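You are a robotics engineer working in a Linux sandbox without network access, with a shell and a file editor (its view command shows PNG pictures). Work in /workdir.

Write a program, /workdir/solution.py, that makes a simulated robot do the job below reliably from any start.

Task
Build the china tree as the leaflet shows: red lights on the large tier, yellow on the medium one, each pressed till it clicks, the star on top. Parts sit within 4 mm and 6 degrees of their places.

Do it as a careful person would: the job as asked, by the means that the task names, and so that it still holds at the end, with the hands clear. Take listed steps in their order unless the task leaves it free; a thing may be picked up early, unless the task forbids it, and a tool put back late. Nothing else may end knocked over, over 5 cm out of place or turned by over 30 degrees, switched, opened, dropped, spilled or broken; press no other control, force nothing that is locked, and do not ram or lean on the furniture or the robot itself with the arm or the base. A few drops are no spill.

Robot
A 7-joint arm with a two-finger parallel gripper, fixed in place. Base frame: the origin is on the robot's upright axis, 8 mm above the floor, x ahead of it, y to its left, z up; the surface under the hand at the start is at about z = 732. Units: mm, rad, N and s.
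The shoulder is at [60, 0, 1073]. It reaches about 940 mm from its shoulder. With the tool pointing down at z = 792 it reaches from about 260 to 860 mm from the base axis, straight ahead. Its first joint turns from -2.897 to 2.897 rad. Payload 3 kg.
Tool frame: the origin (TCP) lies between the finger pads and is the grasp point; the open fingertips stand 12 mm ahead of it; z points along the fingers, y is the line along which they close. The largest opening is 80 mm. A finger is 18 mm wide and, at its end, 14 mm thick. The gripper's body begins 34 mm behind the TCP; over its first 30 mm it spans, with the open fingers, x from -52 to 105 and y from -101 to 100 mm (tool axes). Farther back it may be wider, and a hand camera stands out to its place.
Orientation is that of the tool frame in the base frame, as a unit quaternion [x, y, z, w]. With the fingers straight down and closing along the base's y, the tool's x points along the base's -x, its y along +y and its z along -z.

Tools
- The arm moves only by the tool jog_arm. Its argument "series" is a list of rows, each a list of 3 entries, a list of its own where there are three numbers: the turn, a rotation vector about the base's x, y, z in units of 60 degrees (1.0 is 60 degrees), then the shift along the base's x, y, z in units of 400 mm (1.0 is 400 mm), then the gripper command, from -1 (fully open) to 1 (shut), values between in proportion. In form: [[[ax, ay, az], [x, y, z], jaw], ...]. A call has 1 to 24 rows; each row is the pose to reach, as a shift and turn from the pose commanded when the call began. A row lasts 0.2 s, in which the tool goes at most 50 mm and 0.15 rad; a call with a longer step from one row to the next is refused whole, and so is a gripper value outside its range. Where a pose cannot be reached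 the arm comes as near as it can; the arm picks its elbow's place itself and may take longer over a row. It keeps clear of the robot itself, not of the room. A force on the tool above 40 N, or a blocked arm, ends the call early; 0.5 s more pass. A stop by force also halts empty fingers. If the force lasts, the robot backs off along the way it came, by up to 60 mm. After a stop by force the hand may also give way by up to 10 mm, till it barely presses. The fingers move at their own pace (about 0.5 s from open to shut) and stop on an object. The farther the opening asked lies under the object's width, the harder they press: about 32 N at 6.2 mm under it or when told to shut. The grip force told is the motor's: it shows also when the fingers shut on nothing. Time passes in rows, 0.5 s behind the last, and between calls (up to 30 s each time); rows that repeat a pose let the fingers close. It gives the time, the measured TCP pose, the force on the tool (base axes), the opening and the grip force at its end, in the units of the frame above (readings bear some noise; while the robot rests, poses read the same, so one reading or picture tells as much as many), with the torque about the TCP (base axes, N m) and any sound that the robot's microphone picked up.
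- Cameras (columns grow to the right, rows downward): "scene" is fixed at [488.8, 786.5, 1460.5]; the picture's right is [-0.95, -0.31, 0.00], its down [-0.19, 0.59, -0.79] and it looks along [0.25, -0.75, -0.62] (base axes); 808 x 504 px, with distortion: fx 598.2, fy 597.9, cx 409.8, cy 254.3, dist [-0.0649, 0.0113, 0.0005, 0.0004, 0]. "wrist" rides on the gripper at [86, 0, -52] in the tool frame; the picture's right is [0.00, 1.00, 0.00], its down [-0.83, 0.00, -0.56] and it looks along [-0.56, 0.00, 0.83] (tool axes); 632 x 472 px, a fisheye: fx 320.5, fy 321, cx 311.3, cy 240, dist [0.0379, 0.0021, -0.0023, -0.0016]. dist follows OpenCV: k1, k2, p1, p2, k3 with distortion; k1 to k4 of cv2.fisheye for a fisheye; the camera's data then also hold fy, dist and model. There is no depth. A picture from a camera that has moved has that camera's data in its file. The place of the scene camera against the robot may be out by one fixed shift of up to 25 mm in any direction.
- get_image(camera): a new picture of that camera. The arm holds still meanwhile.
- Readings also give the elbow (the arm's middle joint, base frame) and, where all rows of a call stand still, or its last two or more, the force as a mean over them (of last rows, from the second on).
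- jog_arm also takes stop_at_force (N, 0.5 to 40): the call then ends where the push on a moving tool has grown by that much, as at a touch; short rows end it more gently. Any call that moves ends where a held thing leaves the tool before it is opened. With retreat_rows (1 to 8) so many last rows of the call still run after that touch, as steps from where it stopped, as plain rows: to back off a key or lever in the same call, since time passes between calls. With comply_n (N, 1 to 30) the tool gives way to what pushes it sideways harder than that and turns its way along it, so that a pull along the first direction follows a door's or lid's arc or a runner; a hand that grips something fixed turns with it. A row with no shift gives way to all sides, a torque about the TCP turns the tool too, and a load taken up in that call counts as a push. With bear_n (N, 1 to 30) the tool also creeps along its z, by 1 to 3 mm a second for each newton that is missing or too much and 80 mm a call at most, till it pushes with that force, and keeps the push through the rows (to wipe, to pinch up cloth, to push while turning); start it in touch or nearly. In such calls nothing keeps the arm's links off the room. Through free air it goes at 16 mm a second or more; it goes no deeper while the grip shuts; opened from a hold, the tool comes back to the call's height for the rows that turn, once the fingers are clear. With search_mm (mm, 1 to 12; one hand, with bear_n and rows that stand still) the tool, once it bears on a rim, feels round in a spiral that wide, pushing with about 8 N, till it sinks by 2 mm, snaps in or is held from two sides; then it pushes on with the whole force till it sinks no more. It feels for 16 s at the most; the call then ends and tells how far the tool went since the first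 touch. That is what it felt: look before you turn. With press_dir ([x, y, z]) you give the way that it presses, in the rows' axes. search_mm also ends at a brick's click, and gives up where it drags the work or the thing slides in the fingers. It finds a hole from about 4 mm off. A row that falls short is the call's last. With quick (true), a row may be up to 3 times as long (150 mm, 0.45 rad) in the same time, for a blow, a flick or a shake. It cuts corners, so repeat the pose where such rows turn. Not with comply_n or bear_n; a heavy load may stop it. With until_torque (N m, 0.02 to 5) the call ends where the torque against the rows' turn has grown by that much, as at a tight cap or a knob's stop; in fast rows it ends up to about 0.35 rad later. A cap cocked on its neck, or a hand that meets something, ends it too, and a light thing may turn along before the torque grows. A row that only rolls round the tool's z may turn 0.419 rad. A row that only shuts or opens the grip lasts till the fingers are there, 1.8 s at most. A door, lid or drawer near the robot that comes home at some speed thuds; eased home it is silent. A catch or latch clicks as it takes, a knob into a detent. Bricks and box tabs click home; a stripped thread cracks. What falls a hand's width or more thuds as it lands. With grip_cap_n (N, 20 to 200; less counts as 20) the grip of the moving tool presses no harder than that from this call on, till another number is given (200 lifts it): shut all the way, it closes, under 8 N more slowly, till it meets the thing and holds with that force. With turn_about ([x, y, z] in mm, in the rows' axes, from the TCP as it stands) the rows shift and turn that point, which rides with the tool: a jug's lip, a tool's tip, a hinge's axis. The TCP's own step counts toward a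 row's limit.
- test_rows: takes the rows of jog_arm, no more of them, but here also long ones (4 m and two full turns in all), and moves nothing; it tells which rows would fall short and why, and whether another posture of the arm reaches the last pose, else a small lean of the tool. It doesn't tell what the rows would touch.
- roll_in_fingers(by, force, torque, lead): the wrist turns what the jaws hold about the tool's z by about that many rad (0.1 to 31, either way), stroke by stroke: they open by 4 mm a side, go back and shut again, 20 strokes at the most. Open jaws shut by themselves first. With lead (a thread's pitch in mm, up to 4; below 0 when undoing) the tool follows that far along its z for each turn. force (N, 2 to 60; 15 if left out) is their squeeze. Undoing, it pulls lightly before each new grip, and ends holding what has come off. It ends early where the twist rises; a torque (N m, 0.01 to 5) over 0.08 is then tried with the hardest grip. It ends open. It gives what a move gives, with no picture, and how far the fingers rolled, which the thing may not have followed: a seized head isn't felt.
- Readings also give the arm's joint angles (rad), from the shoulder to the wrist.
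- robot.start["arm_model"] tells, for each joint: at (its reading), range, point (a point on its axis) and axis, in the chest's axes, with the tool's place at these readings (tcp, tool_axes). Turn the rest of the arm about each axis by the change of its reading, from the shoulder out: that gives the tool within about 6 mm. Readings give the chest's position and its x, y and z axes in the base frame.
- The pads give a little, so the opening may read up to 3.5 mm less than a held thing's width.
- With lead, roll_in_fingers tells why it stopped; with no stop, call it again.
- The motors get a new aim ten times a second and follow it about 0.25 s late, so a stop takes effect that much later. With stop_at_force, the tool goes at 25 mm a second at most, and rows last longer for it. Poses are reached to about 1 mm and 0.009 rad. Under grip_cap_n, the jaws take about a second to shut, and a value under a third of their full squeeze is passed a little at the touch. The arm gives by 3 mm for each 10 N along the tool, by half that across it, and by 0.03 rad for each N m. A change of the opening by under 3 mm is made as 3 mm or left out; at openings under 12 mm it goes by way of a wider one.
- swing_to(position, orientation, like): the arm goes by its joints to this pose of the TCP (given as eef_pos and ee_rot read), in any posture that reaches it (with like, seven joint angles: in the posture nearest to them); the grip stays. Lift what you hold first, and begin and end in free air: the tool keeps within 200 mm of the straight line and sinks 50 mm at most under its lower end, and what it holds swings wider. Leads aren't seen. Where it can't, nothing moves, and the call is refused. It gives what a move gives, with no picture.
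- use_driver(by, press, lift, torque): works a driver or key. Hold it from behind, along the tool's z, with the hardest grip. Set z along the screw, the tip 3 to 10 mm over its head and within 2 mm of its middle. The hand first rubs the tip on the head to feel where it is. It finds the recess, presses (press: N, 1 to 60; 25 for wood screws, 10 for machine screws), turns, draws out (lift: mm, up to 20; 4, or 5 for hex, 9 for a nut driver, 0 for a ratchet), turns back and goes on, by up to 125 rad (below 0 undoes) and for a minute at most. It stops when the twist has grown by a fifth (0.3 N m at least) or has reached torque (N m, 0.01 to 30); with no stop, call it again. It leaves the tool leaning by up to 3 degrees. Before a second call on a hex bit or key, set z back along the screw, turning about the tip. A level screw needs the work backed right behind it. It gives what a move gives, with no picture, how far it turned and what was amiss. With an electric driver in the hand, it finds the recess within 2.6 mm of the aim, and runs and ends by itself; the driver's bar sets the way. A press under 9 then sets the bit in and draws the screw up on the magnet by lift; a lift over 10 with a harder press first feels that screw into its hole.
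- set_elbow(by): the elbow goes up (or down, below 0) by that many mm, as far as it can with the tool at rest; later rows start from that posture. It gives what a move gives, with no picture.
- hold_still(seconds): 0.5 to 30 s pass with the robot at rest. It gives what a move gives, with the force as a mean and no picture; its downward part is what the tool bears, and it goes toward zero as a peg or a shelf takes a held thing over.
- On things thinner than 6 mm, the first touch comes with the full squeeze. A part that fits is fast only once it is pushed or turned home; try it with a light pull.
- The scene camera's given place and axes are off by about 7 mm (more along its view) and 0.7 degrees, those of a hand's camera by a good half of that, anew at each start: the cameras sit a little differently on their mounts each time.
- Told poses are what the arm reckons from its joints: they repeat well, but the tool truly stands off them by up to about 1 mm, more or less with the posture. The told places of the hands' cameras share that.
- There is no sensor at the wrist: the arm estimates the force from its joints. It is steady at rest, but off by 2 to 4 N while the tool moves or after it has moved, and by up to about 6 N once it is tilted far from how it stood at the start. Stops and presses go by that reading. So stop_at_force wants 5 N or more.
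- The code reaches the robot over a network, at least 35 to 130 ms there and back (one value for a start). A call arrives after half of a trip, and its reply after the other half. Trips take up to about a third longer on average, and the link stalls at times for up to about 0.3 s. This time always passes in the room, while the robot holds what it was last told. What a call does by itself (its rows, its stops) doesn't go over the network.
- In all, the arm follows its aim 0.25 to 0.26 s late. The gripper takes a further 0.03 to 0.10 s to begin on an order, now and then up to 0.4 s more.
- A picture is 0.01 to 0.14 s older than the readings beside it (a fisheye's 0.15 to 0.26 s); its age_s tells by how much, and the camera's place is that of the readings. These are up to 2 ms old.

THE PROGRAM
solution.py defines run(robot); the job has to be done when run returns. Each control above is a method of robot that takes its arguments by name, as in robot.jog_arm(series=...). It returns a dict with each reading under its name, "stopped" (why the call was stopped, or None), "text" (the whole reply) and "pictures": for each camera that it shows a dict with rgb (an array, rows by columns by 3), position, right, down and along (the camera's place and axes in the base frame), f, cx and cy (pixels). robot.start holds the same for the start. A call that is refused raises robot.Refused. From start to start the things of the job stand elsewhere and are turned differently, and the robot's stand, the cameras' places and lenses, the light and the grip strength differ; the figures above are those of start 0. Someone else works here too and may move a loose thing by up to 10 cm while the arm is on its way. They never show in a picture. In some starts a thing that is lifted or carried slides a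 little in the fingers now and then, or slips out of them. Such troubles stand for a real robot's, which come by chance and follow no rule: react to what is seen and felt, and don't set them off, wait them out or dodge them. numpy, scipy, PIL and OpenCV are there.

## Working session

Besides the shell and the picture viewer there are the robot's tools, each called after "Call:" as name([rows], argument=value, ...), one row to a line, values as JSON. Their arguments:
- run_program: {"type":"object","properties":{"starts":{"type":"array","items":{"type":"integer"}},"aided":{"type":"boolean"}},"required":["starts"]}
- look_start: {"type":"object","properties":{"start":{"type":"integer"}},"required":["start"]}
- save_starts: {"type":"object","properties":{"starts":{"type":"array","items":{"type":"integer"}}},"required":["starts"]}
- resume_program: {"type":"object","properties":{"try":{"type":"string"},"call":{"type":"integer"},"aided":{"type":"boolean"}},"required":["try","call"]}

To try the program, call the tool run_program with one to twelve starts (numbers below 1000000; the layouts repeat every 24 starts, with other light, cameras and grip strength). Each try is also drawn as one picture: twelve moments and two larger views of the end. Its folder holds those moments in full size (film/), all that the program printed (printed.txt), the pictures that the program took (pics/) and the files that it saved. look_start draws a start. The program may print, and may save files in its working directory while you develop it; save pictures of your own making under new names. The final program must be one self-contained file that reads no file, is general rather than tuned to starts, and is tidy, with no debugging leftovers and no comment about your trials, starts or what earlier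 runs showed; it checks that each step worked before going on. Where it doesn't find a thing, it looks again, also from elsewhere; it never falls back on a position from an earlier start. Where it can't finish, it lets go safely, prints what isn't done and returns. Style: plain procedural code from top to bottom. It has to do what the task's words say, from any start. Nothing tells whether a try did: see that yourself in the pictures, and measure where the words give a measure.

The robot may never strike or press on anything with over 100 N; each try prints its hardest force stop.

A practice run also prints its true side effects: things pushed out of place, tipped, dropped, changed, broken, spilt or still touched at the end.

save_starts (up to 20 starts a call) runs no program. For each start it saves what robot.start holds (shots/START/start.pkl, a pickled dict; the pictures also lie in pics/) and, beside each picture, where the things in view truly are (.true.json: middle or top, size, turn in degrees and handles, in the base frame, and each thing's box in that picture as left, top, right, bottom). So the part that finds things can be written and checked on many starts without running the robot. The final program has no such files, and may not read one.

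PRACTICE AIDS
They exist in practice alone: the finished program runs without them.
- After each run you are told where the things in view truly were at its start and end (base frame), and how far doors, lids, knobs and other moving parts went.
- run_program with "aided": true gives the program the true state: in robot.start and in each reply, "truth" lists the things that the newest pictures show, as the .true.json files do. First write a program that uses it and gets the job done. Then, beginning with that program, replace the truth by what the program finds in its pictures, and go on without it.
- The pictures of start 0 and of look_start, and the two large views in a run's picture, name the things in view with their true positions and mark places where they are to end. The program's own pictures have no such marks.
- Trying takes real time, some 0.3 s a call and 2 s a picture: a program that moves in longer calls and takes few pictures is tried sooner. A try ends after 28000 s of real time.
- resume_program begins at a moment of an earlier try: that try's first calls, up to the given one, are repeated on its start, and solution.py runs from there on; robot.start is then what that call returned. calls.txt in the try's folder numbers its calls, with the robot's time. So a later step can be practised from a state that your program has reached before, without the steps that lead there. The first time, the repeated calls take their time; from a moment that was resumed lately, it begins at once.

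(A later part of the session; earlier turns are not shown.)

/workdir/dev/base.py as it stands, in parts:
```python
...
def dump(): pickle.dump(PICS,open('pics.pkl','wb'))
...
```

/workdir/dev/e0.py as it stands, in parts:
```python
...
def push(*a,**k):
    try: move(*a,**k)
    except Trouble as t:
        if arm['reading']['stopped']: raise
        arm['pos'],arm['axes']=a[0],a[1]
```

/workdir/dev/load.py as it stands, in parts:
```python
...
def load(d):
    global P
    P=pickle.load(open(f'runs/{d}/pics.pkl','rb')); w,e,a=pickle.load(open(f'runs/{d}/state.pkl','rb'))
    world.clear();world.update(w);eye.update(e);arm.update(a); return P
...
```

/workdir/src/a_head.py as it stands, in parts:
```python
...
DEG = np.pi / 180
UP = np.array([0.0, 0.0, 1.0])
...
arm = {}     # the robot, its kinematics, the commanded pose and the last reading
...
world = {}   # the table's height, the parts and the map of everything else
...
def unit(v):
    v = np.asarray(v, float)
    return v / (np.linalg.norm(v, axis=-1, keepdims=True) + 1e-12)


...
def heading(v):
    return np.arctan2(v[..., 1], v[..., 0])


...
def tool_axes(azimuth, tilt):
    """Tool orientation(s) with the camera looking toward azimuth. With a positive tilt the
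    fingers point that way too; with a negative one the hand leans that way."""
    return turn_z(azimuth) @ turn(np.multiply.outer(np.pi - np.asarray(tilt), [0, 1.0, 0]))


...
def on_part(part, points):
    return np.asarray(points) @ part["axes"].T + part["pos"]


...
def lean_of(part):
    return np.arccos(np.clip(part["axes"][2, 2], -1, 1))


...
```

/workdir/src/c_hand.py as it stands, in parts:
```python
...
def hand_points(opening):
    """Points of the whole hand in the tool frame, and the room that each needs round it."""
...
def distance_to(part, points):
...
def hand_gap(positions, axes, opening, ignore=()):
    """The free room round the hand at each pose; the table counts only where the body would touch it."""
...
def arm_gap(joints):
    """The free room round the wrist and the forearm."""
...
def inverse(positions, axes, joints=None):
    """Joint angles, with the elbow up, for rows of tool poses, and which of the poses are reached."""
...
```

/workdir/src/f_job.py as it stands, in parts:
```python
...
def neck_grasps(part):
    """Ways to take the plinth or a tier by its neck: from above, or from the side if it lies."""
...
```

Call:
run_program(starts=[25,27,29,30,31,32,34,35,37,38,40,41], aided=true)

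```text
start 25: the program ran to its end; ended at 163 s after 109 calls; force stops 0; side effects: none; picture: runs/047_start25/film.png
truly, at the start (base frame, mm): china tree plinth middle [331.0, 741.0, 783.0], turned -33.0 degrees; large tree tier middle [106.0, 904.0, 778.0], turned -88.0 degrees; medium tree tier middle [518.0, 652.0, 776.0], turned -36.0 degrees; small tree tier middle [619.0, 394.0, 781.0], turned 84.0 degrees; tree star middle [456.0, 431.0, 780.0], turned -44.0 degrees; red tree light middle [174.0, 562.0, 745.0], turned -167.0 degrees; red tree light middle [262.0, 552.0, 745.0], turned 135.0 degrees; red tree light middle [280.0, 405.0, 745.0], turned 78.0 degrees; red tree light middle [328.0, 442.0, 745.0], turned 48.0 degrees; yellow tree light middle [209.0, 450.0, 745.0], turned -24.0 degrees; yellow tree light middle [185.0, 712.0, 745.0], turned 61.0 degrees; yellow tree light middle [592.0, 558.0, 745.0], turned -126.0 degrees; yellow tree light middle [458.0, 353.0, 745.0], turned 42.0 degrees; drilled teak block middle [397.0, 489.0, 749.0], turned -44.0 degrees
truly, at the end (base frame, mm): china tree plinth middle [331.0, 741.0, 783.0], turned -33.0 degrees; large tree tier middle [106.0, 904.0, 778.0], turned -88.0 degrees; medium tree tier middle [518.0, 652.0, 776.0], turned -36.0 degrees; small tree tier middle [619.0, 394.0, 781.0], turned 84.0 degrees; tree star middle [456.0, 431.0, 780.0], turned -44.0 degrees; red tree light middle [174.0, 562.0, 745.0], turned -167.0 degrees; red tree light middle [262.0, 552.0, 745.0], turned 135.0 degrees; red tree light middle [280.0, 405.0, 745.0], turned 78.0 degrees; red tree light middle [328.0, 442.0, 745.0], turned 48.0 degrees; yellow tree light middle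 [209.0, 450.0, 745.0], turned -24.0 degrees; yellow tree light middle [185.0, 712.0, 745.0], turned 61.0 degrees; yellow tree light middle [592.0, 558.0, 745.0], turned -126.0 degrees; yellow tree light middle [458.0, 353.0, 745.0], turned 42.0 degrees
the large tier with the red lights: no room or reach to move the large part
the large tier with the red lights: no room or reach to move the large part
the large tier with the red lights: no room or reach to move the large part
the large tier with the red lights: no room or reach to move the large part
the large tier with the red lights: no room or reach to move the large part
Not done: the large tier with the red lights, the medium tier with the yellow lights, the small tier, the star

start 27: the program ran to its end; ended at 881 s after 596 calls; force stops 1, the hardest at 40 N; side effects: none; picture: runs/047_start27/film.png
truly, at the start (base frame, mm): china tree plinth middle [291.0, 582.0, 788.0], turned 155.0 degrees; large tree tier middle [117.0, 803.0, 783.0], turned -54.0 degrees; medium tree tier middle [545.0, 549.0, 781.0], turned -35.0 degrees; small tree tier middle [619.0, 408.0, 786.0], turned -40.0 degrees; tree star middle [520.0, 348.0, 784.0], turned -40.0 degrees; red tree light middle [371.0, 686.0, 750.0], turned 154.0 degrees; red tree light middle [731.0, 378.0, 750.0], turned -117.0 degrees; red tree light middle [345.0, 272.0, 750.0], turned 84.0 degrees; red tree light middle [728.0, 460.0, 750.0], turned -119.0 degrees; yellow tree light middle [382.0, 338.0, 750.0], turned 48.0 degrees; yellow tree light middle [460.0, 728.0, 750.0], turned -66.0 degrees; yellow tree light middle [405.0, 757.0, 750.0], turned -156.0 degrees; yellow tree light middle [706.0, 326.0,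 750.0], turned 60.0 degrees
truly, at the end (base frame, mm): china tree plinth middle [291.0, 582.0, 788.0], turned 155.0 degrees; large tree tier middle [291.0, 582.0, 817.0], turned -112.0 degrees; medium tree tier middle [291.0, 582.0, 873.0], turned -22.0 degrees; small tree tier middle [291.0, 582.0, 932.0], turned -22.0 degrees; tree star middle [291.0, 582.0, 995.0], turned -21.0 degrees; red tree light middle [326.0, 500.0, 811.0], turned -61.0 degrees; red tree light middle [209.0, 547.0, 811.0], turned -169.0 degrees; red tree light middle [256.0, 664.0, 811.0], turned 83.0 degrees; red tree light middle [373.0, 617.0, 811.0], turned -111.0 degrees; yellow tree light middle [349.0, 559.0, 869.0], turned -65.0 degrees; yellow tree light middle [233.0, 605.0, 869.0], turned 162.0 degrees; yellow tree light middle [268.0, 524.0, 869.0], turned -77.0 degrees; yellow tree light middle [314.0, 640.0, 869.0], turned 25.0 degrees
The tree is built.

start 29: the program ran to its end; ended at 1311 s after 894 calls; force stops 0; side effects: none; picture: runs/047_start29/film.png
truly, at the start (base frame, mm): china tree plinth middle [460.0, 524.0, 781.0], turned -52.0 degrees; large tree tier middle [213.0, 644.0, 777.0], turned -121.0 degrees; medium tree tier middle [655.0, 419.0, 775.0], turned -48.0 degrees; small tree tier middle [786.0, 325.0, 780.0], turned 33.0 degrees; tree star middle [572.0, 239.0, 778.0], turned -52.0 degrees; red tree light middle [404.0, 384.0, 744.0], turned 2.0 degrees; red tree light middle [593.0, 321.0, 744.0], turned -61.0 degrees; red tree light middle [620.0, 199.0, 744.0], turned 20.0 degrees; red tree light middle [303.0, 362.0, 744.0], turned -42.0 degrees; yellow tree light middle [617.0, 641.0, 744.0], turned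 -131.0 degrees; yellow tree light middle [406.0, 667.0, 744.0], turned 117.0 degrees; yellow tree light middle [280.0, 430.0, 744.0], turned -101.0 degrees; yellow tree light middle [356.0, 438.0, 744.0], turned 26.0 degrees; drilled teak block middle [521.0, 303.0, 748.0], turned -52.0 degrees
truly, at the end (base frame, mm): large tree tier middle [460.0, 522.0, 811.0], turned 145.0 degrees; medium tree tier middle [460.0, 523.0, 867.0], turned -38.0 degrees; small tree tier middle [460.0, 522.0, 926.0], turned 52.0 degrees; tree star middle [460.0, 522.0, 988.0], turned -38.0 degrees; red tree light middle [548.0, 537.0, 805.0], turned -58.0 degrees; red tree light middle [372.0, 507.0, 805.0], turned -126.0 degrees; red tree light middle [475.0, 434.0, 805.0], turned -34.0 degrees; red tree light middle [445.0, 610.0, 805.0], turned 69.0 degrees; yellow tree light middle [411.0, 561.0, 863.0], turned -23.0 degrees; yellow tree light middle [422.0, 474.0, 863.0], turned 38.0 degrees; yellow tree light middle [509.0, 485.0, 863.0], turned 9.0 degrees; yellow tree light middle [498.0, 572.0, 863.0], turned 8.0 degrees
the large tier with the red lights: the red part slipped out of the fingers
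the large tier with the red lights: the yellow part slipped out of the fingers
the medium tier with the yellow lights: the medium part slipped out of the fingers
the medium tier with the yellow lights: the medium part cannot be taken
the medium tier with the yellow lights: the medium part slipped out of the fingers
the medium tier with the yellow lights: the yellow part slipped out of the fingers
the medium tier with the yellow lights: a yellow light does not click
The tree is built.

start 30: the program ran to its end; ended at 846 s after 562 calls; force stops 0; side effects: none; picture: runs/047_start30/film.png
truly, at the start (base frame, mm): china tree plinth middle [697.0, 268.0, 777.0], turned -85.0 degrees; large tree tier middle [634.0, 538.0, 773.0], turned 114.0 degrees; medium tree tier middle [788.0, 3.0, 771.0], turned 179.0 degrees; small tree tier middle [576.0, -219.0, 776.0], turned -11.0 degrees; tree star middle [566.0, -66.0, 774.0], turned -90.0 degrees; red tree light middle [521.0, 155.0, 740.0], turned 16.0 degrees; red tree light middle [554.0, 265.0, 740.0], turned 114.0 degrees; red tree light middle [551.0, 219.0, 740.0], turned 172.0 degrees; red tree light middle [702.0, -150.0, 740.0], turned 37.0 degrees; yellow tree light middle [396.0, 96.0, 740.0], turned -27.0 degrees; yellow tree light middle [748.0, -126.0, 740.0], turned -79.0 degrees; yellow tree light middle [792.0, 128.0, 740.0], turned -42.0 degrees; yellow tree light middle [711.0, -177.0, 740.0], turned -82.0 degrees; drilled teak block middle [567.0, 16.0, 744.0], turned -90.0 degrees
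truly, at the end (base frame, mm): china tree plinth middle [697.0, 268.0, 777.0], turned -85.0 degrees; large tree tier middle [697.0, 269.0, 807.0], turned 112.0 degrees; medium tree tier middle [697.0, 269.0, 863.0], turned -158.0 degrees; small tree tier middle [698.0, 268.0, 922.0], turned 22.0 degrees; tree star middle [698.0, 268.0, 984.0], turned -68.0 degrees; red tree light middle [663.0, 187.0, 801.0], turned -128.0 degrees; red tree light middle [779.0, 234.0, 801.0], turned -6.0 degrees; red tree light middle [615.0, 303.0, 801.0], turned 126.0 degrees; red tree light middle [732.0, 351.0, 801.0], turned -36.0 degrees; yellow tree light middle [674.0, 326.0, 859.0], turned 82.0 degrees; yellow tree light middle [721.0, 211.0, 859.0], turned -18.0 degrees; yellow tree light middle [640.0, 245.0, 859.0], turned -173.0 degrees; yellow tree light middle [755.0, 293.0, 859.0], turned 39.0 degrees; china tree leaflet middle [928.0, 444.0, 866.0], turned -100.0 degrees
The tree is built.

start 31: the program ran to its end; ended at 802 s after 538 calls; force stops 0; side effects: none; picture: runs/047_start31/film.png
truly, at the start (base frame, mm): china tree plinth middle [607.0, 207.0, 786.0], turned -85.0 degrees; large tree tier middle [614.0, 443.0, 781.0], turned -79.0 degrees; medium tree tier middle [838.0, 125.0, 779.0], turned -114.0 degrees; small tree tier middle [799.0, -102.0, 784.0], turned 130.0 degrees; tree star middle [579.0, -96.0, 783.0], turned -86.0 degrees; red tree light middle [423.0, 35.0, 748.0], turned 76.0 degrees; red tree light middle [407.0, -38.0, 748.0], turned 11.0 degrees; red tree light middle [707.0, -205.0, 748.0], turned -57.0 degrees; red tree light middle [433.0, -96.0, 748.0], turned 101.0 degrees; yellow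 tree light middle [488.0, -50.0, 748.0], turned 39.0 degrees; yellow tree light middle [499.0, 164.0, 748.0], turned 108.0 degrees; yellow tree light middle [489.0, 15.0, 748.0], turned 69.0 degrees; yellow tree light middle [703.0, 55.0, 748.0], turned -73.0 degrees; drilled teak block middle [573.0, -14.0, 752.0], turned -86.0 degrees
truly, at the end (base frame, mm): china tree plinth middle [607.0, 207.0, 786.0], turned -85.0 degrees; large tree tier middle [606.0, 207.0, 815.0], turned -69.0 degrees; medium tree tier middle [605.0, 208.0, 871.0], turned -159.0 degrees; small tree tier middle [605.0, 207.0, 930.0], turned 156.0 degrees; tree star middle [605.0, 207.0, 993.0], turned -69.0 degrees; red tree light middle [643.0, 288.0, 809.0], turned 95.0 degrees; red tree light middle [569.0, 126.0, 809.0], turned -84.0 degrees; red tree light middle [687.0, 170.0, 809.0], turned 20.0 degrees; red tree light middle [525.0, 244.0, 809.0], turned 127.0 degrees; yellow tree light middle [627.0, 150.0, 867.0], turned -90.0 degrees; yellow tree light middle [547.0, 187.0, 867.0], turned -84.0 degrees; yellow tree light middle [663.0, 230.0, 867.0], turned 66.0 degrees; yellow tree light middle [584.0, 267.0, 867.0], turned 73.0 degrees
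The tree is built.

start 32: the program ran to its end; ended at 900 s after 608 calls; force stops 0; side effects: none; picture: runs/047_start32/film.png
truly, at the start (base frame, mm): china tree plinth middle [482.0, 673.0, 784.0], turned 37.0 degrees; large tree tier middle [179.0, 794.0, 779.0], turned 143.0 degrees; medium tree tier middle [625.0, 558.0, 777.0], turned -38.0 degrees; small tree tier middle [777.0, 473.0, 782.0], turned 129.0 degrees; tree star middle [615.0, 374.0, 781.0], turned -38.0 degrees; red tree light middle [330.0, 632.0, 747.0], turned 106.0 degrees; red tree light middle [300.0, 471.0, 747.0], turned 174.0 degrees; red tree light middle [237.0, 557.0, 747.0], turned 25.0 degrees; red tree light middle [353.0, 548.0, 747.0], turned 144.0 degrees; yellow tree light middle [385.0, 491.0, 747.0], turned 19.0 degrees; yellow tree light middle [425.0, 242.0, 747.0], turned -61.0 degrees; yellow tree light middle [529.0, 317.0, 747.0], turned 137.0 degrees; yellow tree light middle [354.0, 400.0, 747.0], turned -100.0 degrees
truly, at the end (base frame, mm): china tree plinth middle [460.0, 637.0, 784.0], turned 37.0 degrees; large tree tier middle [461.0, 638.0, 813.0], turned -122.0 degrees; medium tree tier middle [461.0, 638.0, 869.0], turned -122.0 degrees; small tree tier middle [462.0, 638.0, 928.0], turned 148.0 degrees; tree star middle [462.0, 638.0, 991.0], turned -32.0 degrees; red tree light middle [441.0, 724.0, 807.0], turned 103.0 degrees; red tree light middle [547.0, 658.0, 807.0], turned 41.0 degrees; red tree light middle [374.0, 618.0, 807.0], turned 152.0 degrees; red tree light middle [481.0, 551.0, 807.0], turned -130.0 degrees; yellow tree light middle [494.0, 690.0, 865.0], turned 163.0 degrees; yellow tree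 light middle [408.0, 671.0, 865.0], turned 124.0 degrees; yellow tree light middle [513.0, 605.0, 865.0], turned -77.0 degrees; yellow tree light middle [428.0, 585.0, 866.0], turned -48.0 degrees
the medium tier with the yellow lights: the yellow part slipped out of the fingers
The tree is built.

start 34: the program ran to its end; ended at 803 s after 550 calls; force stops 0; side effects: none; picture: runs/047_start34/film.png
truly, at the start (base frame, mm): china tree plinth middle [358.0, 638.0, 790.0], turned -42.0 degrees; large tree tier middle [136.0, 798.0, 786.0], turned 137.0 degrees; medium tree tier middle [541.0, 577.0, 784.0], turned -41.0 degrees; small tree tier middle [527.0, 253.0, 789.0], turned 42.0 degrees; tree star middle [495.0, 371.0, 787.0], turned -43.0 degrees; red tree light middle [678.0, 492.0, 753.0], turned 45.0 degrees; red tree light middle [243.0, 682.0, 753.0], turned 176.0 degrees; red tree light middle [707.0, 421.0, 753.0], turned -112.0 degrees; red tree light middle [190.0, 577.0, 753.0], turned 12.0 degrees; yellow tree light middle [608.0, 400.0, 753.0], turned -144.0 degrees; yellow tree light middle [410.0, 750.0, 753.0], turned 136.0 degrees; yellow tree light middle [268.0, 501.0, 753.0], turned 119.0 degrees; yellow tree light middle [245.0, 405.0, 753.0], turned 94.0 degrees
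truly, at the end (base frame, mm): china tree plinth middle [358.0, 638.0, 790.0], turned -42.0 degrees; large tree tier middle [358.0, 638.0, 820.0], turned -25.0 degrees; medium tree tier middle [358.0, 638.0, 876.0], turned -25.0 degrees; small tree tier middle [359.0, 638.0, 935.0], turned 65.0 degrees; tree star middle [359.0, 637.0, 997.0], turned -25.0 degrees; red tree light middle [442.0, 668.0, 814.0], turned 64.0 degrees; red tree light middle [328.0, 722.0, 814.0], turned 63.0 degrees; red tree light middle [388.0, 554.0, 814.0], turned 4.0 degrees; red tree light middle [274.0, 608.0, 814.0], turned 168.0 degrees; yellow tree light middle [414.0, 612.0, 872.0], turned 22.0 degrees; yellow tree light middle [332.0, 582.0, 872.0], turned -131.0 degrees; yellow tree light middle [384.0, 694.0, 872.0], turned 110.0 degrees; yellow tree light middle [302.0, 664.0, 872.0], turned 125.0 degrees; drilled teak block middle [435.0, 427.0, 757.0], turned -43.0 degrees
The tree is built.

start 35: the program ran to its end; ended at 913 s after 602 calls; force stops 0; side effects: none; picture: runs/047_start35/film.png
truly, at the start (base frame, mm): china tree plinth middle [600.0, -309.0, 776.0], turned -139.0 degrees; large tree tier middle [814.0, -87.0, 772.0], turned -95.0 degrees; medium tree tier middle [581.0, -563.0, 770.0], turned -138.0 degrees; small tree tier middle [353.0, -594.0, 775.0], turned 30.0 degrees; tree star middle [289.0, -431.0, 773.0], turned -133.0 degrees; red tree light middle [458.0, -407.0, 739.0], turned -96.0 degrees; red tree light middle [667.0, -404.0, 739.0], turned 75.0 degrees; red tree light middle [502.0, -157.0, 739.0], turned 117.0 degrees; red tree light middle [559.0, -198.0, 739.0], turned 66.0 degrees; yellow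 tree light middle [547.0, -131.0, 739.0], turned -144.0 degrees; yellow tree light middle [736.0, -445.0, 739.0], turned -74.0 degrees; yellow tree light middle [741.0, -380.0, 739.0], turned -62.0 degrees; yellow tree light middle [478.0, -688.0, 739.0], turned 32.0 degrees; drilled teak block middle [346.0, -371.0, 743.0], turned -133.0 degrees
truly, at the end (base frame, mm): china tree plinth middle [600.0, -309.0, 776.0], turned -139.0 degrees; large tree tier middle [600.0, -309.0, 806.0], turned -31.0 degrees; medium tree tier middle [600.0, -309.0, 862.0], turned -121.0 degrees; small tree tier middle [601.0, -310.0, 921.0], turned 59.0 degrees; tree star middle [601.0, -310.0, 983.0], turned -120.0 degrees; red tree light middle [579.0, -223.0, 800.0], turned 66.0 degrees; red tree light middle [622.0, -396.0, 800.0], turned -26.0 degrees; red tree light middle [514.0, -331.0, 800.0], turned -179.0 degrees; red tree light middle [687.0, -288.0, 800.0], turned -29.0 degrees; yellow tree light middle [654.0, -341.0, 858.0], turned -43.0 degrees; yellow tree light middle [547.0, -278.0, 858.0], turned 133.0 degrees; yellow tree light middle [632.0, -256.0, 858.0], turned 67.0 degrees; yellow tree light middle [568.0, -363.0, 858.0], turned -135.0 degrees
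The tree is built.

start 37: the program ran to its end; ended at 903 s after 601 calls; force stops 2, the hardest at 40 N; side effects: none; picture: runs/047_start37/film.png
truly, at the start (base frame, mm): china tree plinth middle [351.0, 634.0, 782.0], turned -44.0 degrees; large tree tier middle [43.0, 704.0, 778.0], turned -128.0 degrees; medium tree tier middle [597.0, 575.0, 776.0], turned -149.0 degrees; small tree tier middle [727.0, 439.0, 781.0], turned -13.0 degrees; tree star middle [503.0, 347.0, 779.0], turned -41.0 degrees; red tree light middle [656.0, 319.0, 745.0], turned -161.0 degrees; red tree light middle [316.0, 495.0, 745.0], turned -173.0 degrees; red tree light middle [201.0, 563.0, 745.0], turned -90.0 degrees; red tree light middle [401.0, 747.0, 745.0], turned 47.0 degrees; yellow tree light middle [263.0, 775.0, 745.0], turned -70.0 degrees; yellow tree light middle [494.0, 665.0, 745.0], turned 130.0 degrees; yellow tree light middle [238.0, 492.0, 745.0], turned -143.0 degrees; yellow tree light middle [293.0, 544.0, 745.0], turned -47.0 degrees; drilled teak block middle [441.0, 400.0, 749.0], turned -41.0 degrees
truly, at the end (base frame, mm): large tree tier middle [352.0, 635.0, 812.0], turned -114.0 degrees; medium tree tier middle [352.0, 635.0, 868.0], turned -114.0 degrees; small tree tier middle [353.0, 636.0, 927.0], turned 20.0 degrees; tree star middle [353.0, 635.0, 989.0], turned -24.0 degrees; red tree light middle [268.0, 604.0, 806.0], turned -144.0 degrees; red tree light middle [435.0, 666.0, 806.0], turned 68.0 degrees; red tree light middle [320.0, 719.0, 806.0], turned 29.0 degrees; red tree light middle [383.0, 552.0, 806.0], turned 5.0 degrees; yellow tree light middle [326.0, 579.0, 864.0], turned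 -70.0 degrees; yellow tree light middle [296.0, 661.0, 864.0], turned 80.0 degrees; yellow tree light middle [409.0, 609.0, 864.0], turned 22.0 degrees; yellow tree light middle [378.0, 692.0, 864.0], turned 104.0 degrees
The tree is built.

start 38: the program ran to its end; ended at 879 s after 594 calls; force stops 1, the hardest at 40 N; side effects: none; picture: runs/047_start38/film.png
truly, at the start (base frame, mm): china tree plinth middle [486.0, 194.0, 785.0], turned 101.0 degrees; large tree tier middle [583.0, 489.0, 780.0], turned -52.0 degrees; medium tree tier middle [747.0, -46.0, 778.0], turned -87.0 degrees; small tree tier middle [627.0, -317.0, 783.0], turned -8.0 degrees; tree star middle [557.0, -164.0, 782.0], turned -87.0 degrees; red tree light middle [502.0, 55.0, 747.0], turned -12.0 degrees; red tree light middle [708.0, 158.0, 747.0], turned 57.0 degrees; red tree light middle [707.0, -194.0, 747.0], turned -104.0 degrees; red tree light middle [706.0, 96.0, 747.0], turned -34.0 degrees; yellow tree light middle [800.0, 110.0, 747.0], turned -84.0 degrees; yellow tree light middle [617.0, -70.0, 747.0], turned 48.0 degrees; yellow tree light middle [630.0, 73.0, 747.0], turned 140.0 degrees; yellow tree light middle [625.0, 21.0, 747.0], turned -122.0 degrees
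truly, at the end (base frame, mm): china tree plinth middle [486.0, 194.0, 785.0], turned 101.0 degrees; large tree tier middle [487.0, 193.0, 814.0], turned -65.0 degrees; medium tree tier middle [486.0, 192.0, 870.0], turned -65.0 degrees; small tree tier middle [487.0, 191.0, 929.0], turned 70.0 degrees; tree star middle [487.0, 191.0, 992.0], turned -66.0 degrees; red tree light middle [403.0, 225.0, 808.0], turned 144.0 degrees; red tree light middle [518.0, 277.0, 808.0], turned 77.0 degrees; red tree light middle [456.0, 110.0, 808.0], turned -156.0 degrees; red tree light middle [570.0, 162.0, 808.0], turned -111.0 degrees; yellow tree light middle [461.0, 249.0, 866.0], turned 74.0 degrees; yellow tree light middle [430.0, 166.0, 867.0], turned -81.0 degrees; yellow tree light middle [543.0, 218.0, 866.0], turned -67.0 degrees; yellow tree light middle [512.0, 136.0, 866.0], turned -109.0 degrees
The tree is built.

start 40: the program ran to its end; ended at 817 s after 576 calls; force stops 0; side effects: none; picture: runs/047_start40/film.png
truly, at the start (base frame, mm): china tree plinth middle [586.0, 120.0, 776.0], turned 87.0 degrees; large tree tier middle [622.0, 341.0, 771.0], turned 176.0 degrees; medium tree tier middle [713.0, -109.0, 769.0], turned 86.0 degrees; small tree tier middle [701.0, -271.0, 774.0], turned -104.0 degrees; tree star middle [566.0, -223.0, 772.0], turned -96.0 degrees; red tree light middle [371.0, -100.0, 738.0], turned 52.0 degrees; red tree light middle [719.0, 155.0, 738.0], turned -87.0 degrees; red tree light middle [616.0, -12.0, 738.0], turned 56.0 degrees; red tree light middle [861.0, -52.0, 738.0], turned -81.0 degrees; yellow tree light middle [486.0, -200.0, 738.0], turned -139.0 degrees; yellow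 tree light middle [660.0, -358.0, 738.0], turned 36.0 degrees; yellow tree light middle [530.0, 14.0, 738.0], turned -120.0 degrees; yellow tree light middle [941.0, -50.0, 738.0], turned -125.0 degrees
truly, at the end (base frame, mm): china tree plinth middle [587.0, 120.0, 776.0], turned 87.0 degrees; large tree tier middle [586.0, 121.0, 805.0], turned -167.0 degrees; medium tree tier middle [713.0, -109.0, 769.0], turned 86.0 degrees; small tree tier middle [701.0, -271.0, 774.0], turned -104.0 degrees; tree star middle [566.0, -223.0, 772.0], turned -96.0 degrees; red tree light middle [479.0, 143.0, 738.0], turned -167.0 degrees; red tree light middle [662.0, 74.0, 804.0], turned 29.0 degrees; red tree light middle [539.0, 45.0, 801.0], turned 43.0 degrees; red tree light middle [633.0, 196.0, 799.0], turned 13.0 degrees; yellow tree light middle [486.0, -200.0, 738.0], turned -139.0 degrees; yellow tree light middle [660.0, -358.0, 738.0], turned 36.0 degrees; yellow tree light middle [590.0, -381.0, 738.0], turned 150.0 degrees; yellow tree light middle [941.0, -50.0, 738.0], turned -125.0 degrees; china tree leaflet middle [901.0, 393.0, 865.0], turned -100.0 degrees
the large tier with the red lights: the red part slipped out of the fingers
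the large tier with the red lights: a red light does not click
the large tier with the red lights: the large part slipped out of the fingers
the large tier with the red lights: not found: large
the large tier with the red lights: not found: large
the large tier with the red lights: not found: large
the large tier with the red lights: not found: large
the large tier with the red lights: not found: large
Not done: the large tier with the red lights, the medium tier with the yellow lights, the small tier, the star

start 41: the program ran to its end; ended at 1133 s after 759 calls; force stops 2, the hardest at 40 N; side effects: none; picture: runs/047_start41/film.png
truly, at the start (base frame, mm): china tree plinth middle [608.0, 326.0, 779.0], turned -95.0 degrees; large tree tier middle [573.0, 577.0, 774.0], turned -160.0 degrees; medium tree tier middle [783.0, 59.0, 772.0], turned 43.0 degrees; small tree tier middle [610.0, -168.0, 777.0], turned 1.0 degrees; tree star middle [601.0, -7.0, 776.0], turned -87.0 degrees; red tree light middle [813.0, -92.0, 741.0], turned 106.0 degrees; red tree light middle [491.0, 313.0, 741.0], turned 110.0 degrees; red tree light middle [406.0, 151.0, 741.0], turned -49.0 degrees; red tree light middle [518.0, 18.0, 741.0], turned 110.0 degrees; yellow tree light middle [410.0, 19.0, 741.0], turned 141.0 degrees; yellow tree light middle [775.0, 323.0, 741.0], turned 135.0 degrees; yellow tree light middle [389.0, 311.0, 741.0], turned 106.0 degrees; yellow tree light middle [469.0, 17.0, 741.0], turned -6.0 degrees
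truly, at the end (base frame, mm): large tree tier middle [609.0, 326.0, 808.0], turned -149.0 degrees; medium tree tier middle [609.0, 327.0, 864.0], turned 31.0 degrees; small tree tier middle [609.0, 326.0, 923.0], turned 30.0 degrees; tree star middle [609.0, 326.0, 986.0], turned -60.0 degrees; red tree light middle [695.0, 304.0, 802.0], turned 31.0 degrees; red tree light middle [522.0, 348.0, 802.0], turned -68.0 degrees; red tree light middle [586.0, 240.0, 802.0], turned -75.0 degrees; red tree light middle [631.0, 412.0, 802.0], turned -8.0 degrees; yellow tree light middle [555.0, 295.0, 860.0], turned -121.0 degrees; yellow tree light middle [577.0, 380.0, 860.0], turned 129.0 degrees; yellow tree light middle [640.0, 273.0, 860.0], turned -103.0 degrees; yellow tree light middle [662.0, 358.0, 860.0], turned 16.0 degrees
the large tier with the red lights: the large part slipped out of the fingers
the large tier with the red lights: the large part slipped out of the fingers
the large tier with the red lights: a red light does not click
The tree is built.
```

```bash
cd /workdir && grep -n -e '!!' runs/047_start40/log.txt | sed 's/  */ /g' | cut -c1-140 | head -5; ./lg 047_start40 225 365 find_loose | cut -c1-170
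```

```text
70: 91 !! feel_down 747.30 3 Trouble('the red part slipped out of the fingers')
239: 332 !! press_home red@[511.5 168.1 789.2]/15.1/0.3 large@[587.4 120.7 765.6]/57.8/0.3 Trouble('a red light does not click')
268: 363 !! travel pose[443.8 342.2 805.3] q[ 0.7 0.2 -0. 2.4 -0. 0.6 -1.5] c0.2 Trouble('the large part slipped out of the fingers')
305: 407 !! survey Trouble('not found: large')
342: 449 !! survey Trouble('not found: large')
 226 grasp red@[ 594.3 -373. 738.5]/-120.0/90.0 [ 590.8 -379. 744.6] 24 12.40 -> True 
 226 lay_down red@[ 594.2 -372.9 738.6]/-120.0/90.0
 231 feel_down 745.60 3 -> 0.20 
 238 approach red@[ 598.5 -376. 738.5]/-120.0/90.0 -> True q0.93 true[-0.2 0.4 -0.5] y150.0 t90
 240 feel_down 747.10 3 -> -0.00 
 242 grasp red@[ 598.5 -376. 738.5]/-120.0/90.0 [ 592. -387.2 747.1] 22 12.40 -> True 
 242 start_in_socket red@[ 598.8 -376.2 738.5]/-120.0/90.0 large@[442.1 340.7 731.6]/42.4/0.0
 247 measure large@[440.6 339.5 731.6]/42.7/0.0 -> 2.09 q1.00 true[-0.6 -0.5 0.4] y178.0 t0
 247 check_held red@[501.4 274.9 856.8]/-122.3/0.2 -> None q1.00 true[-0.5 0.1 -0.3] y13.0 t0
 249 feel_down 780.32 0 -> -0.02 
 257 push -0.7/2 0.9/3 1.7/5 3.1/5 3.6/7 4.3/9 3.9/2 
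 258 stem_showing red@[499.7 272.7 761.7]/-122.2/0.2 -> 3.50 q1.00 true[-0.8 0.3 -0.2] y13.0 t0
 260 clear_round_plinth 
 260 move_aside yellow@[535. 20.3 738.5]/-120.0/90.0
 266 approach yellow@[535. 21. 738.5]/-120.0/90.0 -> True q1.00 true[-0.8 0.3 -0.5] y-120.0 t90
 268 feel_down 744.60 3 -> -0.10 
 270 grasp yellow@[535. 21. 738.5]/-120.0/90.0 [531.5 15. 744.6] 24 12.40 -> True 
 270 lay_down yellow@[535.5 20.8 738.4]/-120.0/90.0
 275 feel_down 745.70 3 -> -0.00 
 277 place_plinth 
 282 measure plinth@[586.7 120.3 732.3]/0.0/0.0 -> 3.77 q0.99 true[-0.7 -0.3 0.2] y87.0 t0
 282 is_seated large -> False 
 282 seat_tier large@[440.6 339.5 731.6]/42.7/0.0
 285 measure plinth@[586.8 120.3 732.3]/0.0/0.0 -> 0.18 q0.99 true[-0.8 -0.3 0.2] y87.0 t0
 288 measure large@[440.5 338.9 731.9]/42.0/0.1 -> 1.14 q0.91 true[-0.4 0.1 0.1] y177.0 t0
 290 feel_down 804.88 0 -> -0.08 
 291 grasp large@[440.5 338.9 731.9]/42.0/0.1 [440.4 338.9 804.9] 73 53 -> True 
 296 fit large@[587.2 119. 835.3]/56.1/0.3 q0.84 true[-0.1 0.8 -0.3] y-169.0 t0 
 298 feel_down 841.59 12 9 2.00 -> -0.29 
 298 peck [586.6 120.7 841.6] 53.00 -> None 
 303 measure large@[587.7 120.9 765.5]/57.8/0.1 -> 0.68 q0.91 true[-0.6 0.1 0.5] y-167.0 t0
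 303 is_seated large -> True 
 303 press_home red@[635. 196.3 789.6]/15.4/0.1 large@[587.7 120.9 765.5]/57.8/0.1
 306 measure large@[587.4 120.7 765.6]/57.8/0.3 -> 0.39 q0.84 true[-0.2 0.2 0.4] y-167.0 t0
 308 feel_down 836.69 4 -> 0.61 
 309 * None [620.4, 173.6, 837.1] [5.8, 1.0, 15.2] 38.6 lar805/0 red803/1
 310 * snap [622.2, 176.1, 832.6] [-0.5, 0.4, 18.8] 39.2 lar806/1 red799/1
 312 press_home red@[511.5 168.1 789.2]/15.1/0.3 large@[587.4 120.7 765.6]/57.8/0.3
 318 measure large@[588.1 120.1 765.9]/57.8/0.4 -> 0.87 q0.82 true[-0.8 -0.1 0.1] y-167.0 t0
 320 feel_down 837.02 4 -> 0.88 
 321 * None [535.1, 153.5, 836.8] [-0.8, -1.7, 16.5] 38.4 lar805/0 red804/9
 322 * None [531.6, 155.7, 834.2] [-7.1, -0.4, 26.6] 37.6 lar809/5 red801/13
 322 ~~ moved jog_arm large [587.0, 120.0, 805.0] [-2. 2. 4.] 0.0 5 tcp [531.6, 155.7, 834.2] 37.6
 322 ~~ moved jog_arm red tr [663.0, 73.0, 804.0] [-3. 2. 11.] 0.0 5 tcp [531.6, 155.7, 834.2] 37.6
 322 ~~ moved jog_arm red tr [540.0, 45.0, 801.0] [-2. 2. 4.] 0.0 5 tcp [531.6, 155.7, 834.2] 37.6
 323 * None [535.1, 152.7, 836.6] [0.8, -0.9, 15.8] 38.8 lar805/0 red805/11
 323 ~~ moved jog_arm large [585.0, 122.0, 809.0] [ 2. -2. -4.] 0.0 0 tcp [535.1, 152.7, 836.6] 38.8
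 323 ~~ moved jog_arm red tr [660.0, 75.0, 815.0] [ 2. -3. -11.] 0.0 0 tcp [535.1, 152.7, 836.6] 38.8
 323 ~~ moved jog_arm red tr [538.0, 47.0, 805.0] [ 2. -2. -4.] 0.0 0 tcp [535.1, 152.7, 836.6] 38.8
 324 * None [533.5, 154.0, 831.2] [-0.5, -3.4, 20.6] 39.2 lar805/0
 324 ~~ moved jog_arm red tr [512.0, 164.0, 805.0] [-33. -21. -67.] -262.0 90 tcp [533.5, 154.0, 831.2] 39.2
 325 * None [535.2, 152.8, 836.5] [-1.2, 1.2, 20.6] 38.2 lar805/0
 326 * None [533.2, 154.4, 830.8] [0.5, -2.1, 26.9] 39.6 lar805/0
 327 * None [535.1, 153.2, 836.5] [-0.4, -0.9, 23.9] 38.6 lar805/0
 328 * None [533.0, 154.4, 830.3] [1.0, -3.0, 29.8] 39.6 lar805/0
 329 * None [534.8, 153.2, 836.2] [1.1, -1.8, 27.9] 38.8 lar805/0
 330 * None [533.2, 154.6, 830.3] [-0.2, -2.9, 31.8] 39.6 lar805/0
 332 !! press_home red@[511.5 168.1 789.2]/15.1/0.3 large@[587.4 120.7 765.6]/57.8/0.3 Trouble('a red light does not click')
 332 survey 
 352 inspect large@[588.1 120.1 765.9]/57.8/0.4
 355 measure large@[587.7 120.2 765.6]/57.3/0.1 -> 0.70 q0.91 true[-0.7 0.8 0.4] y-168.0 t0
 355 bring_to_hand large@[587.7 120.2 765.6]/57.3/0.1
 358 measure large@[587.5 120.4 765.7]/57.3/0.2 -> 0.37 q0.86 true[-0.4 0.7 0.3] y-168.0 t0
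 360 feel_down 838.71 0 -> -0.51 
 361 grasp large@[587.5 120.4 765.7]/57.3/0.2 [587.4 120.5 838.7] 73 53 -> True 
 362 * None stopped in row 3: the held thi [587.0, 121.0, 913.1] [0.0, -1.2, -1.8] 0.0
 362 ~~ in hand jog_arm large [-0.4 0.6 74.4] -167.0 0 0.0
 363 survey 
```

```bash
cd /workdir && ./lg 047_start25 30 60 | cut -c1-170; cat > /tmp/t.py <<'E'
exec(open('dev/load.py').read())
load('047_start25'); p=world['large']; print(p['pos'],lean_of(p)/DEG, arm['shoulder'],world['table'])
picks=neck_grasps(p); print(len(picks))
for k in picks[:10]: print(k['pos'],k['axes'][:,2],k['cost'].round(1),k['joints'])
E
python /tmp/t.py
```

```text
 30 measure block@[395. 493.3 736.8]/-44.6/0.0 -> 1.42 q1.00 true[ 2. -4.3 2.2] y-44.0 t0
 33 measure block@[400.2 489.3 736.8]/-44.6/0.0 -> 6.56 q1.00 true[-3.2 -0.3 2.2] y-44.0 t0
 36 measure block@[394.4 486. 737.1]/-44.6/0.0 -> 6.71 q1.00 true[2.6 3. 1.9] y-44.0 t0
 36 find_loose_lights <6> -> [] 
 36 == step 2 the large tier with the red lights
 36 bring_to_hand large@[102.4 905. 739.6]/45.0/0.0
 36 !! bring_to_hand large@[102.4 905. 739.6]/45.0/0.0 NoRoom('no room or reach to move the large part')
 36 survey 
 54 find_loose_lights <6> -> [] 
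 54 bring_to_hand large@[102.4 905. 739.6]/45.0/0.0
 54 !! bring_to_hand large@[102.4 905. 739.6]/45.0/0.0 NoRoom('no room or reach to move the large part')
 54 survey 
[102.43 905.01 739.6 ] 0.0 [  60.2    0.  1072.9] 739.6
0
```

```bash
cd /workdir && ./lg 047_start40 363 410 find_loose | cut -c1-170; for s in 29 41; do n=$(grep 'not click' runs/047_start$s/log.txt | head -1 | awk '{print $1}'); ./lg 047_start$s $((n-19)) $((n)) '~~' | cut -c1-150; done; cat > /tmp/t.py <<'E'
exec(open('dev/load.py').read())
load('047_start25'); p=world['large']
for t in range(-40,41,8):
  for az in (heading(p['pos']-arm['shoulder']),heading(p['pos']-arm['shoulder'])+np.pi):
    ax=tool_axes(np.array([az]),t*DEG); pos=on_part(p,[(73+5*abs(t*DEG)*np.cos(t*DEG))*UP])
    d=np.linalg.norm(pos-207*ax[:,:,2]-arm['shoulder'])
    if d<860:
        q,ok=inverse(pos,ax); q2,ok2=inverse(pos+70*UP,ax,q); local,room=hand_points(73)
        print(t,d.round(),ok,ok2,q,hand_gap(pos,ax,73,[p]),arm_gap(q),(distance_to(p,pos+local@ax[0].T)-room)[room>1].min().round(1))
E
python /tmp/t.py
```

```text
 363 survey 
 383 find_fallen large@[587. 120.8 840.1]/57.4/0.2 <6> -> False 
 407 find_fallen large@[603.8 127.2 709.3]/57.4/0.0 <14> -> False 
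 407 !! survey Trouble('not found: large')
 407 survey 
 777 press_home yellow@[509.7 486. 853.3]/-27.1/0.1 medium@[459.9 524. 829.5]/52.8/0.1
 781 measure medium@[459.6 523.9 829.3]/53.1/0.5 -> 0.54 q0.87 true[ 0.7 -0.9 0.7] y-37.0 t0
 783 feel_down 898.17 4 -> 1.03 
 784 * None [471.2, 514.8, 898.5] [-2.8, -0.3, 15.3] 79.6 med867/0 yel868/2 yel863/0
 785 * None [472.4, 513.7, 893.8] [-4.0, 1.8, 15.6] 80.0 med867/0 yel863/0 yel868/2 yel863/0
 786 * None [471.5, 514.6, 898.0] [-3.3, 1.4, 15.3] 79.8 med867/0 yel868/2 yel863/0
 787 * None [472.6, 513.6, 893.2] [-1.8, -0.7, 20.1] 80.0 med867/0 yel863/0 yel868/2 yel863/0
 788 * None [471.3, 514.7, 898.0] [-1.7, 2.1, 19.4] 79.2 med867/0 yel868/2 yel863/0
 789 * None [472.3, 513.5, 892.8] [-0.8, 0.1, 22.8] 80.0 med867/0 yel863/0 yel868/2 yel863/0
 790 * None [471.2, 514.5, 897.6] [-0.2, 2.0, 23.8] 79.4 med867/0 yel868/2 yel863/0
 791 * None [472.6, 513.6, 892.6] [-1.0, -1.3, 27.1] 80.0 med867/0 yel863/0 yel868/2 yel863/0
 792 * None [470.9, 514.3, 897.6] [-0.9, -0.4, 25.7] 79.0 med867/0 yel863/0 yel868/2 yel863/0
 793 * None [472.5, 513.5, 892.3] [-0.3, 0.1, 29.2] 80.0 med867/0 yel863/0 yel868/2 yel863/0
 795 !! press_home yellow@[509.7 486. 853.3]/-27.1/0.1 medium@[459.9 524. 829.5]/52.8/0.1 Trouble('a yellow light does not click')
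 795 survey 
 342 measure large@[608.5 326.5 768.2]/75.4/0.3 -> 0.17 q0.82 true[0.7 0.4 0.8] y-150.0 t0
 344 feel_down 839.27 4 -> 0.23 
 345 * None [548.1, 341.9, 839.1] [-0.1, -0.8, 16.5] 38.4 lar808/0 red807/8
 346 * None [545.5, 342.8, 834.3] [-3.2, -3.3, 19.4] 38.5 lar808/0
 347 * None [547.4, 342.2, 839.0] [-0.9, -1.5, 16.6] 38.0 lar808/0
 348 * None [545.5, 343.1, 833.9] [-2.6, -0.9, 22.7] 38.8 lar808/0
 349 * None [547.4, 342.4, 838.9] [-1.9, -0.9, 19.8] 38.0 lar808/0
 350 * None [545.0, 343.0, 833.2] [-2.5, -1.5, 26.6] 39.0 lar808/0
 351 * None [547.1, 342.5, 838.7] [-0.4, 1.1, 22.6] 38.2 lar808/0
 352 * None [544.8, 342.9, 832.4] [-0.4, -0.3, 31.3] 39.5 lar808/0
 353 * None [546.9, 342.6, 838.6] [0.0, -0.9, 29.0] 38.3 lar808/0
 354 * None [544.7, 343.1, 832.4] [-0.5, -2.0, 31.5] 39.5 lar808/0
 356 !! press_home red@[521.8 349. 791.9]/16.2/0.2 large@[608.4 326.6 768.2]/75.5/0.3 Trouble('a red light does not click')
 356 survey 
-40 779.0 [False] [ True] [[ 1.52  1.5  -0.    0.55  0.    0.42 -3.14]] [123.61] [92.4] 13.0
-32 801.0 [False] [False] [[ 1.52  1.5   0.    0.55 -0.    0.62 -3.14]] [124.13] [94.51] 14.9
-24 825.0 [False] [False] [[ 1.52  1.51  0.    0.55 -0.    0.83 -3.14]] [118.01] [90.13] 18.1
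-16 851.0 [False] [False] [[ 1.52  1.52  0.    0.55 -0.    1.03 -3.14]] [118.01] [82.16] 20.2
16 851.0 [False] [False] [[ 1.52  1.52  0.    0.55 -0.    1.03 -0.  ]] [118.01] [82.18] 20.2
24 825.0 [False] [False] [[ 1.52  1.51  0.    0.55 -0.    0.83 -0.  ]] [118.01] [90.15] 18.1
32 801.0 [False] [False] [[ 1.52  1.5   0.    0.55 -0.    0.62 -0.  ]] [124.13] [94.53] 14.9
40 779.0 [False] [ True] [[ 1.52  1.5  -0.    0.55  0.    0.42 -0.  ]] [123.61] [92.41] 13.0
```

```bash
cd /workdir && cat > /tmp/st.py <<'E'
exec(open('dev/load.py').read())
import re,os
R=[]
for d in sorted(glob.glob('runs/04[47]_*')+glob.glob('runs/03[34]_*')):
    r=os.path.basename(d)
    if not os.path.exists(d+'/pics.pkl'): continue
    load(r); L=open(d+'/log.txt').read().split('\n')
    for i,l in enumerate(L):
        m=re.match(r' *(\d+) +press_home (\w+)@\[(.*?)\]',l)
        if not m: continue
        blk=[]
        for k in L[i+1:]:
            if not re.match(r' *\d+  ',k): break
            blk.append(k)
        pics=[int(x) for k in blk for x in re.findall(r' pic (\d+)',k)]
        if not pics: continue
        pos=np.array(m[3].split(),float); T=P[pics[-1]]['truth']
        t=min((t for t in T if m[2] in t['name']),key=lambda t:np.linalg.norm(t['centre']-pos))
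        tier=[x for x in T if {'red':'large','yellow':'medium'}[m[2]] in x['name']][0]
        n=sum('* ' in k for k in blk); ok=any('snap' in k for k in blk)
        R.append((r,int(m[1]),m[2],pics[-1],t['tilt'],t['centre'][2]-tier['centre'][2]+(6 if m[2]=='red' else 4),n,ok))
pickle.dump(R,open('/tmp/R.pkl','wb'))
from collections import Counter
for pre in ('03','04'):
    X=[x for x in R if x[0].startswith(pre)]
    print(pre,len(X),sorted(Counter(x[4] for x in X).items()),sorted(Counter(x[5] for x in X).items()))
for x in R:
    if x[4]>=5 or not x[7]: print(x)
E
python /tmp/st.py
```

```text
03 112 [(0, 37), (1, 60), (2, 6), (3, 4), (4, 2), (5, 1), (7, 1), (8, 1)] [(1.0, 1), (2.0, 5), (3.0, 3), (4.0, 17), (5.0, 76), (6.0, 10)]
04 148 [(0, 33), (1, 70), (2, 27), (3, 9), (4, 2), (5, 2), (8, 3), (9, 1), (11, 1)] [(2.0, 2), (3.0, 2), (4.0, 16), (5.0, 85), (6.0, 43)]
('033_start16', 309, 'red', 43, 7, 5.0, 2, True)
('033_start8', 223, 'red', 33, 2, 5.0, 9, False)
('033_start8', 280, 'red', 42, 1, 5.0, 10, False)
('033_start8', 323, 'red', 50, 1, 2.0, 10, False)
('033_start8', 363, 'red', 58, 2, 1.0, 10, False)
('034_start12', 349, 'red', 48, 8, 6.0, 4, True)
('034_start18', 315, 'red', 45, 5, 5.0, 2, True)
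('044_start33', 522, 'yellow', 66, 11, 6.0, 8, True)
('044_start45', 463, 'yellow', 60, 5, 6.0, 2, True)
('044_start46', 545, 'yellow', 73, 8, 6.0, 4, True)
('047_start27', 300, 'red', 40, 5, 6.0, 2, True)
('047_start29', 777, 'yellow', 120, 1, 5.0, 10, False)
('047_start38', 524, 'yellow', 67, 8, 6.0, 4, True)
('047_start40', 312, 'red', 44, 9, 5.0, 10, False)
('047_start41', 336, 'red', 60, 8, 6.0, 10, False)
```

```bash
cd /workdir && cat > /tmp/st2.py <<'E'
exec(open('dev/load.py').read())
import re,os
R=[]
for d in sorted(glob.glob('runs/04[47]_*')+glob.glob('runs/03[34]_*')):
    r=os.path.basename(d)
    if not os.path.exists(d+'/pics.pkl'): continue
    load(r); L=open(d+'/log.txt').read().split('\n')
    for i,l in enumerate(L):
        m=re.match(r' *(\d+) +stem_showing (\w+)@\[(.*?)\].*-> ([\d.]+) .*true\[(.*?)\]',l)
        if not m: continue
        pic=int(re.findall(r' pic (\d+)',' '.join(L[i-3:i]))[-1]); push=re.findall(r'push (.*)','\n'.join(L[i-4:i]))
        pos=np.array(m[3].split(),float); tk={'red':'large','yellow':'medium'}[m[2]]
        def st(pic):
            T=P[pic]['truth']
            t=min((t for t in T if m[2] in t['name']),key=lambda t:np.linalg.norm(t['centre']-pos),default=None)
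            tier=[x for x in T if tk in x['name']]
            if t is None or not tier or np.linalg.norm(t['centre']-pos)>22: return None
            return t['tilt'],10-(t['centre'][2]-tier[0]['centre'][2]+(6 if m[2]=='red' else 4))
        a=st(pic); b=[x for x in (st(k) for k in range(pic+1,min(pic+5,len(P)))) if x]
        if a and b:
            R_=P[pic]['R']; e=np.array(m[5].split(),float); fw=unit(R_[:,2]*[1,1,0])
            R.append((r[2:3]+'_'+r[9:],int(m[1]),m[2][0],a,b[0],float(m[4]),round(e@fw,1),round(e@R_[:,1],1),e[2],push[-1] if push else ''))
pickle.dump(R,open('/tmp/R2.pkl','wb'))
from collections import Counter
print(len(R),sorted(Counter((x[3][0],x[4][0]) for x in R).items()))
for x in R:
    if x[3][0]>=5 or x[4][0]>=5 or x[4][1]>=7: print(*x)
E
python /tmp/st2.py
```

```text
267 [((0, 0), 50), ((1, 0), 18), ((1, 1), 100), ((2, 0), 1), ((2, 1), 3), ((2, 2), 50), ((3, 0), 1), ((3, 2), 1), ((3, 3), 22), ((4, 4), 8), ((5, 3), 1), ((5, 4), 1), ((5, 5), 6), ((6, 6), 2), ((6, 7), 1), ((6, 8), 1), ((8, 8), 1)]
3_14 480 y (0, 10.0) (0, 10.0) 0.5 -0.2 0.7 -1.6 -0.5/3 0.9/4 1.9/4 3.0/7 3.6/8 4.1/9 7.3/4 7.4/0 
3_16 197 r (6, 5.0) (6, 5.0) 4.0 0.6 -1.3 -0.2 -0.3/-2 1.3/-1 2.3/2 3.2/3 4.3/2 5.3/4 5.2/-1 
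3_16 549 y (1, 8.0) (1, 8.0) 1.5 -0.3 0.5 -1.1 -0.6/-2 0.7/-1 2.1/1 2.4/3 3.9/6 5.9/2 6.0/-3 
3_17 116 r (5, 5.0) (5, 5.0) 5.0 -0.3 -0.4 -0.1 0.3/3 1.9/4 2.0/4 4.0/4 4.4/6 4.3/4 
3_17 446 y (1, 8.0) (1, 8.0) 3.0 0.1 -0.8 -0.6 -0.6/2 1.0/2 2.3/2 2.8/4 3.5/6 5.6/5 5.7/1 
3_17 490 y (1, 7.0) (1, 7.0) 4.0 0.1 -0.2 0.2 -0.5/0 1.3/2 2.7/3 3.7/5 4.2/6 5.5/6 5.5/1 
3_18 146 r (8, 5.0) (8, 5.0) 4.5 2.7 -0.1 0.3 -0.2/1 0.1/2 1.7/4 2.9/4 3.7/5 4.1/9 4.4/11 4.3/2 
3_19 102 r (5, 5.0) (5, 5.0) 4.0 -0.9 0.8 -0.2 0.6/-0 1.1/-0 2.7/1 4.3/1 4.7/2 4.8/0 
4_18 184 r (5, 6.0) (5, 6.0) 4.5 0.4 -0.2 -0.5 -0.3/1 1.4/4 2.5/4 3.3/5 4.7/8 4.6/3 
4_21 199 r (1, 7.0) (1, 7.0) 1.0 -0.1 -0.6 -1.8 -0.5/2 1.1/5 2.0/4 3.2/5 4.6/7 4.6/3 
4_23 72 r (2, 8.0) (2, 8.0) 2.5 0.4 -0.1 -1.6 0.0/2 0.9/3 2.3/2 3.2/3 3.7/4 5.7/3 5.7/-2 
4_23 100 r (1, 7.0) (1, 7.0) 2.0 0.4 -0.5 -0.8 -0.3/-1 1.3/-0 3.0/2 3.8/3 4.2/4 5.7/2 5.5/-1 
4_23 408 y (1, 10.0) (1, 10.0) 2.0 1.0 0.2 -1.7 -1.0/-1 0.3/-0 2.1/1 2.4/2 3.5/6 3.8/6 7.6/1 7.6/-2 
4_28 263 r (5, 6.0) (3, 6.0) 4.0 1.3 -0.4 -1.1 -0.5/1 1.6/4 2.8/4 3.3/4 3.8/5 3.8/1 
4_33 370 y (6, 5.0) (7, 5.0) 6.0 2.2 -1.3 -0.7 -0.2/1 1.2/2 1.7/4 3.0/5 3.8/6 3.7/1 
4_36 251 r (1, 8.0) (1, 8.0) 2.0 0.3 -0.8 -1.8 -0.7/3 0.5/4 1.7/4 2.5/6 3.6/7 5.9/6 5.9/4 
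4_42 182 r (1, 7.0) (1, 7.0) 3.0 -1.3 0.2 -1.3 -0.4/2 1.7/2 2.7/3 3.3/4 4.9/6 4.9/0 
4_42 391 y (0, 7.0) (0, 7.0) 4.0 -0.6 -0.5 -1.2 -0.2/1 1.0/2 2.4/3 3.5/4 5.0/5 5.0/1 
4_45 316 y (6, 4.0) (6, 4.0) 6.0 -0.3 -1.0 0.8 0.9/1 1.5/1 3.1/2 4.3/2 4.3/2 
4_46 521 y (6, 5.0) (8, 4.0) 6.0 1.1 -0.7 -0.7 -0.5/1 1.2/3 2.2/4 2.5/5 4.0/6 4.2/2 
7_27 119 r (5, 4.0) (5, 4.0) 6.5 -0.2 -0.2 0.2 -0.2/-0 1.5/2 2.5/2 4.0/2 3.8/-1 
7_29 237 r (0, 8.0) (0, 8.0) 2.5 -1.2 -0.4 -0.8 0.1/3 1.1/3 2.1/2 3.2/6 3.7/6 6.1/7 6.0/2 
7_38 436 y (5, 5.0) (5, 5.0) 5.5 -0.9 0.4 -0.3 -0.3/1 0.7/2 1.5/4 3.5/5 4.1/7 4.0/0 
7_40 73 r (5, 5.0) (5, 5.0) 5.0 1.9 -0.3 -0.8 -0.1/1 0.9/2 1.7/3 2.9/4 3.4/5 4.4/8 4.1/0 
7_40 136 r (2, 8.0) (2, 8.0) 3.0 0.5 -0.3 -2.0 -0.3/3 1.6/3 2.3/6 2.7/7 5.0/6 5.2/3 
7_41 74 r (5, 5.0) (4, 5.0) 5.0 1.2 0.6 -0.4 -0.1/4 1.3/6 1.7/6 3.1/7 3.5/8 4.0/11 3.8/2 
```

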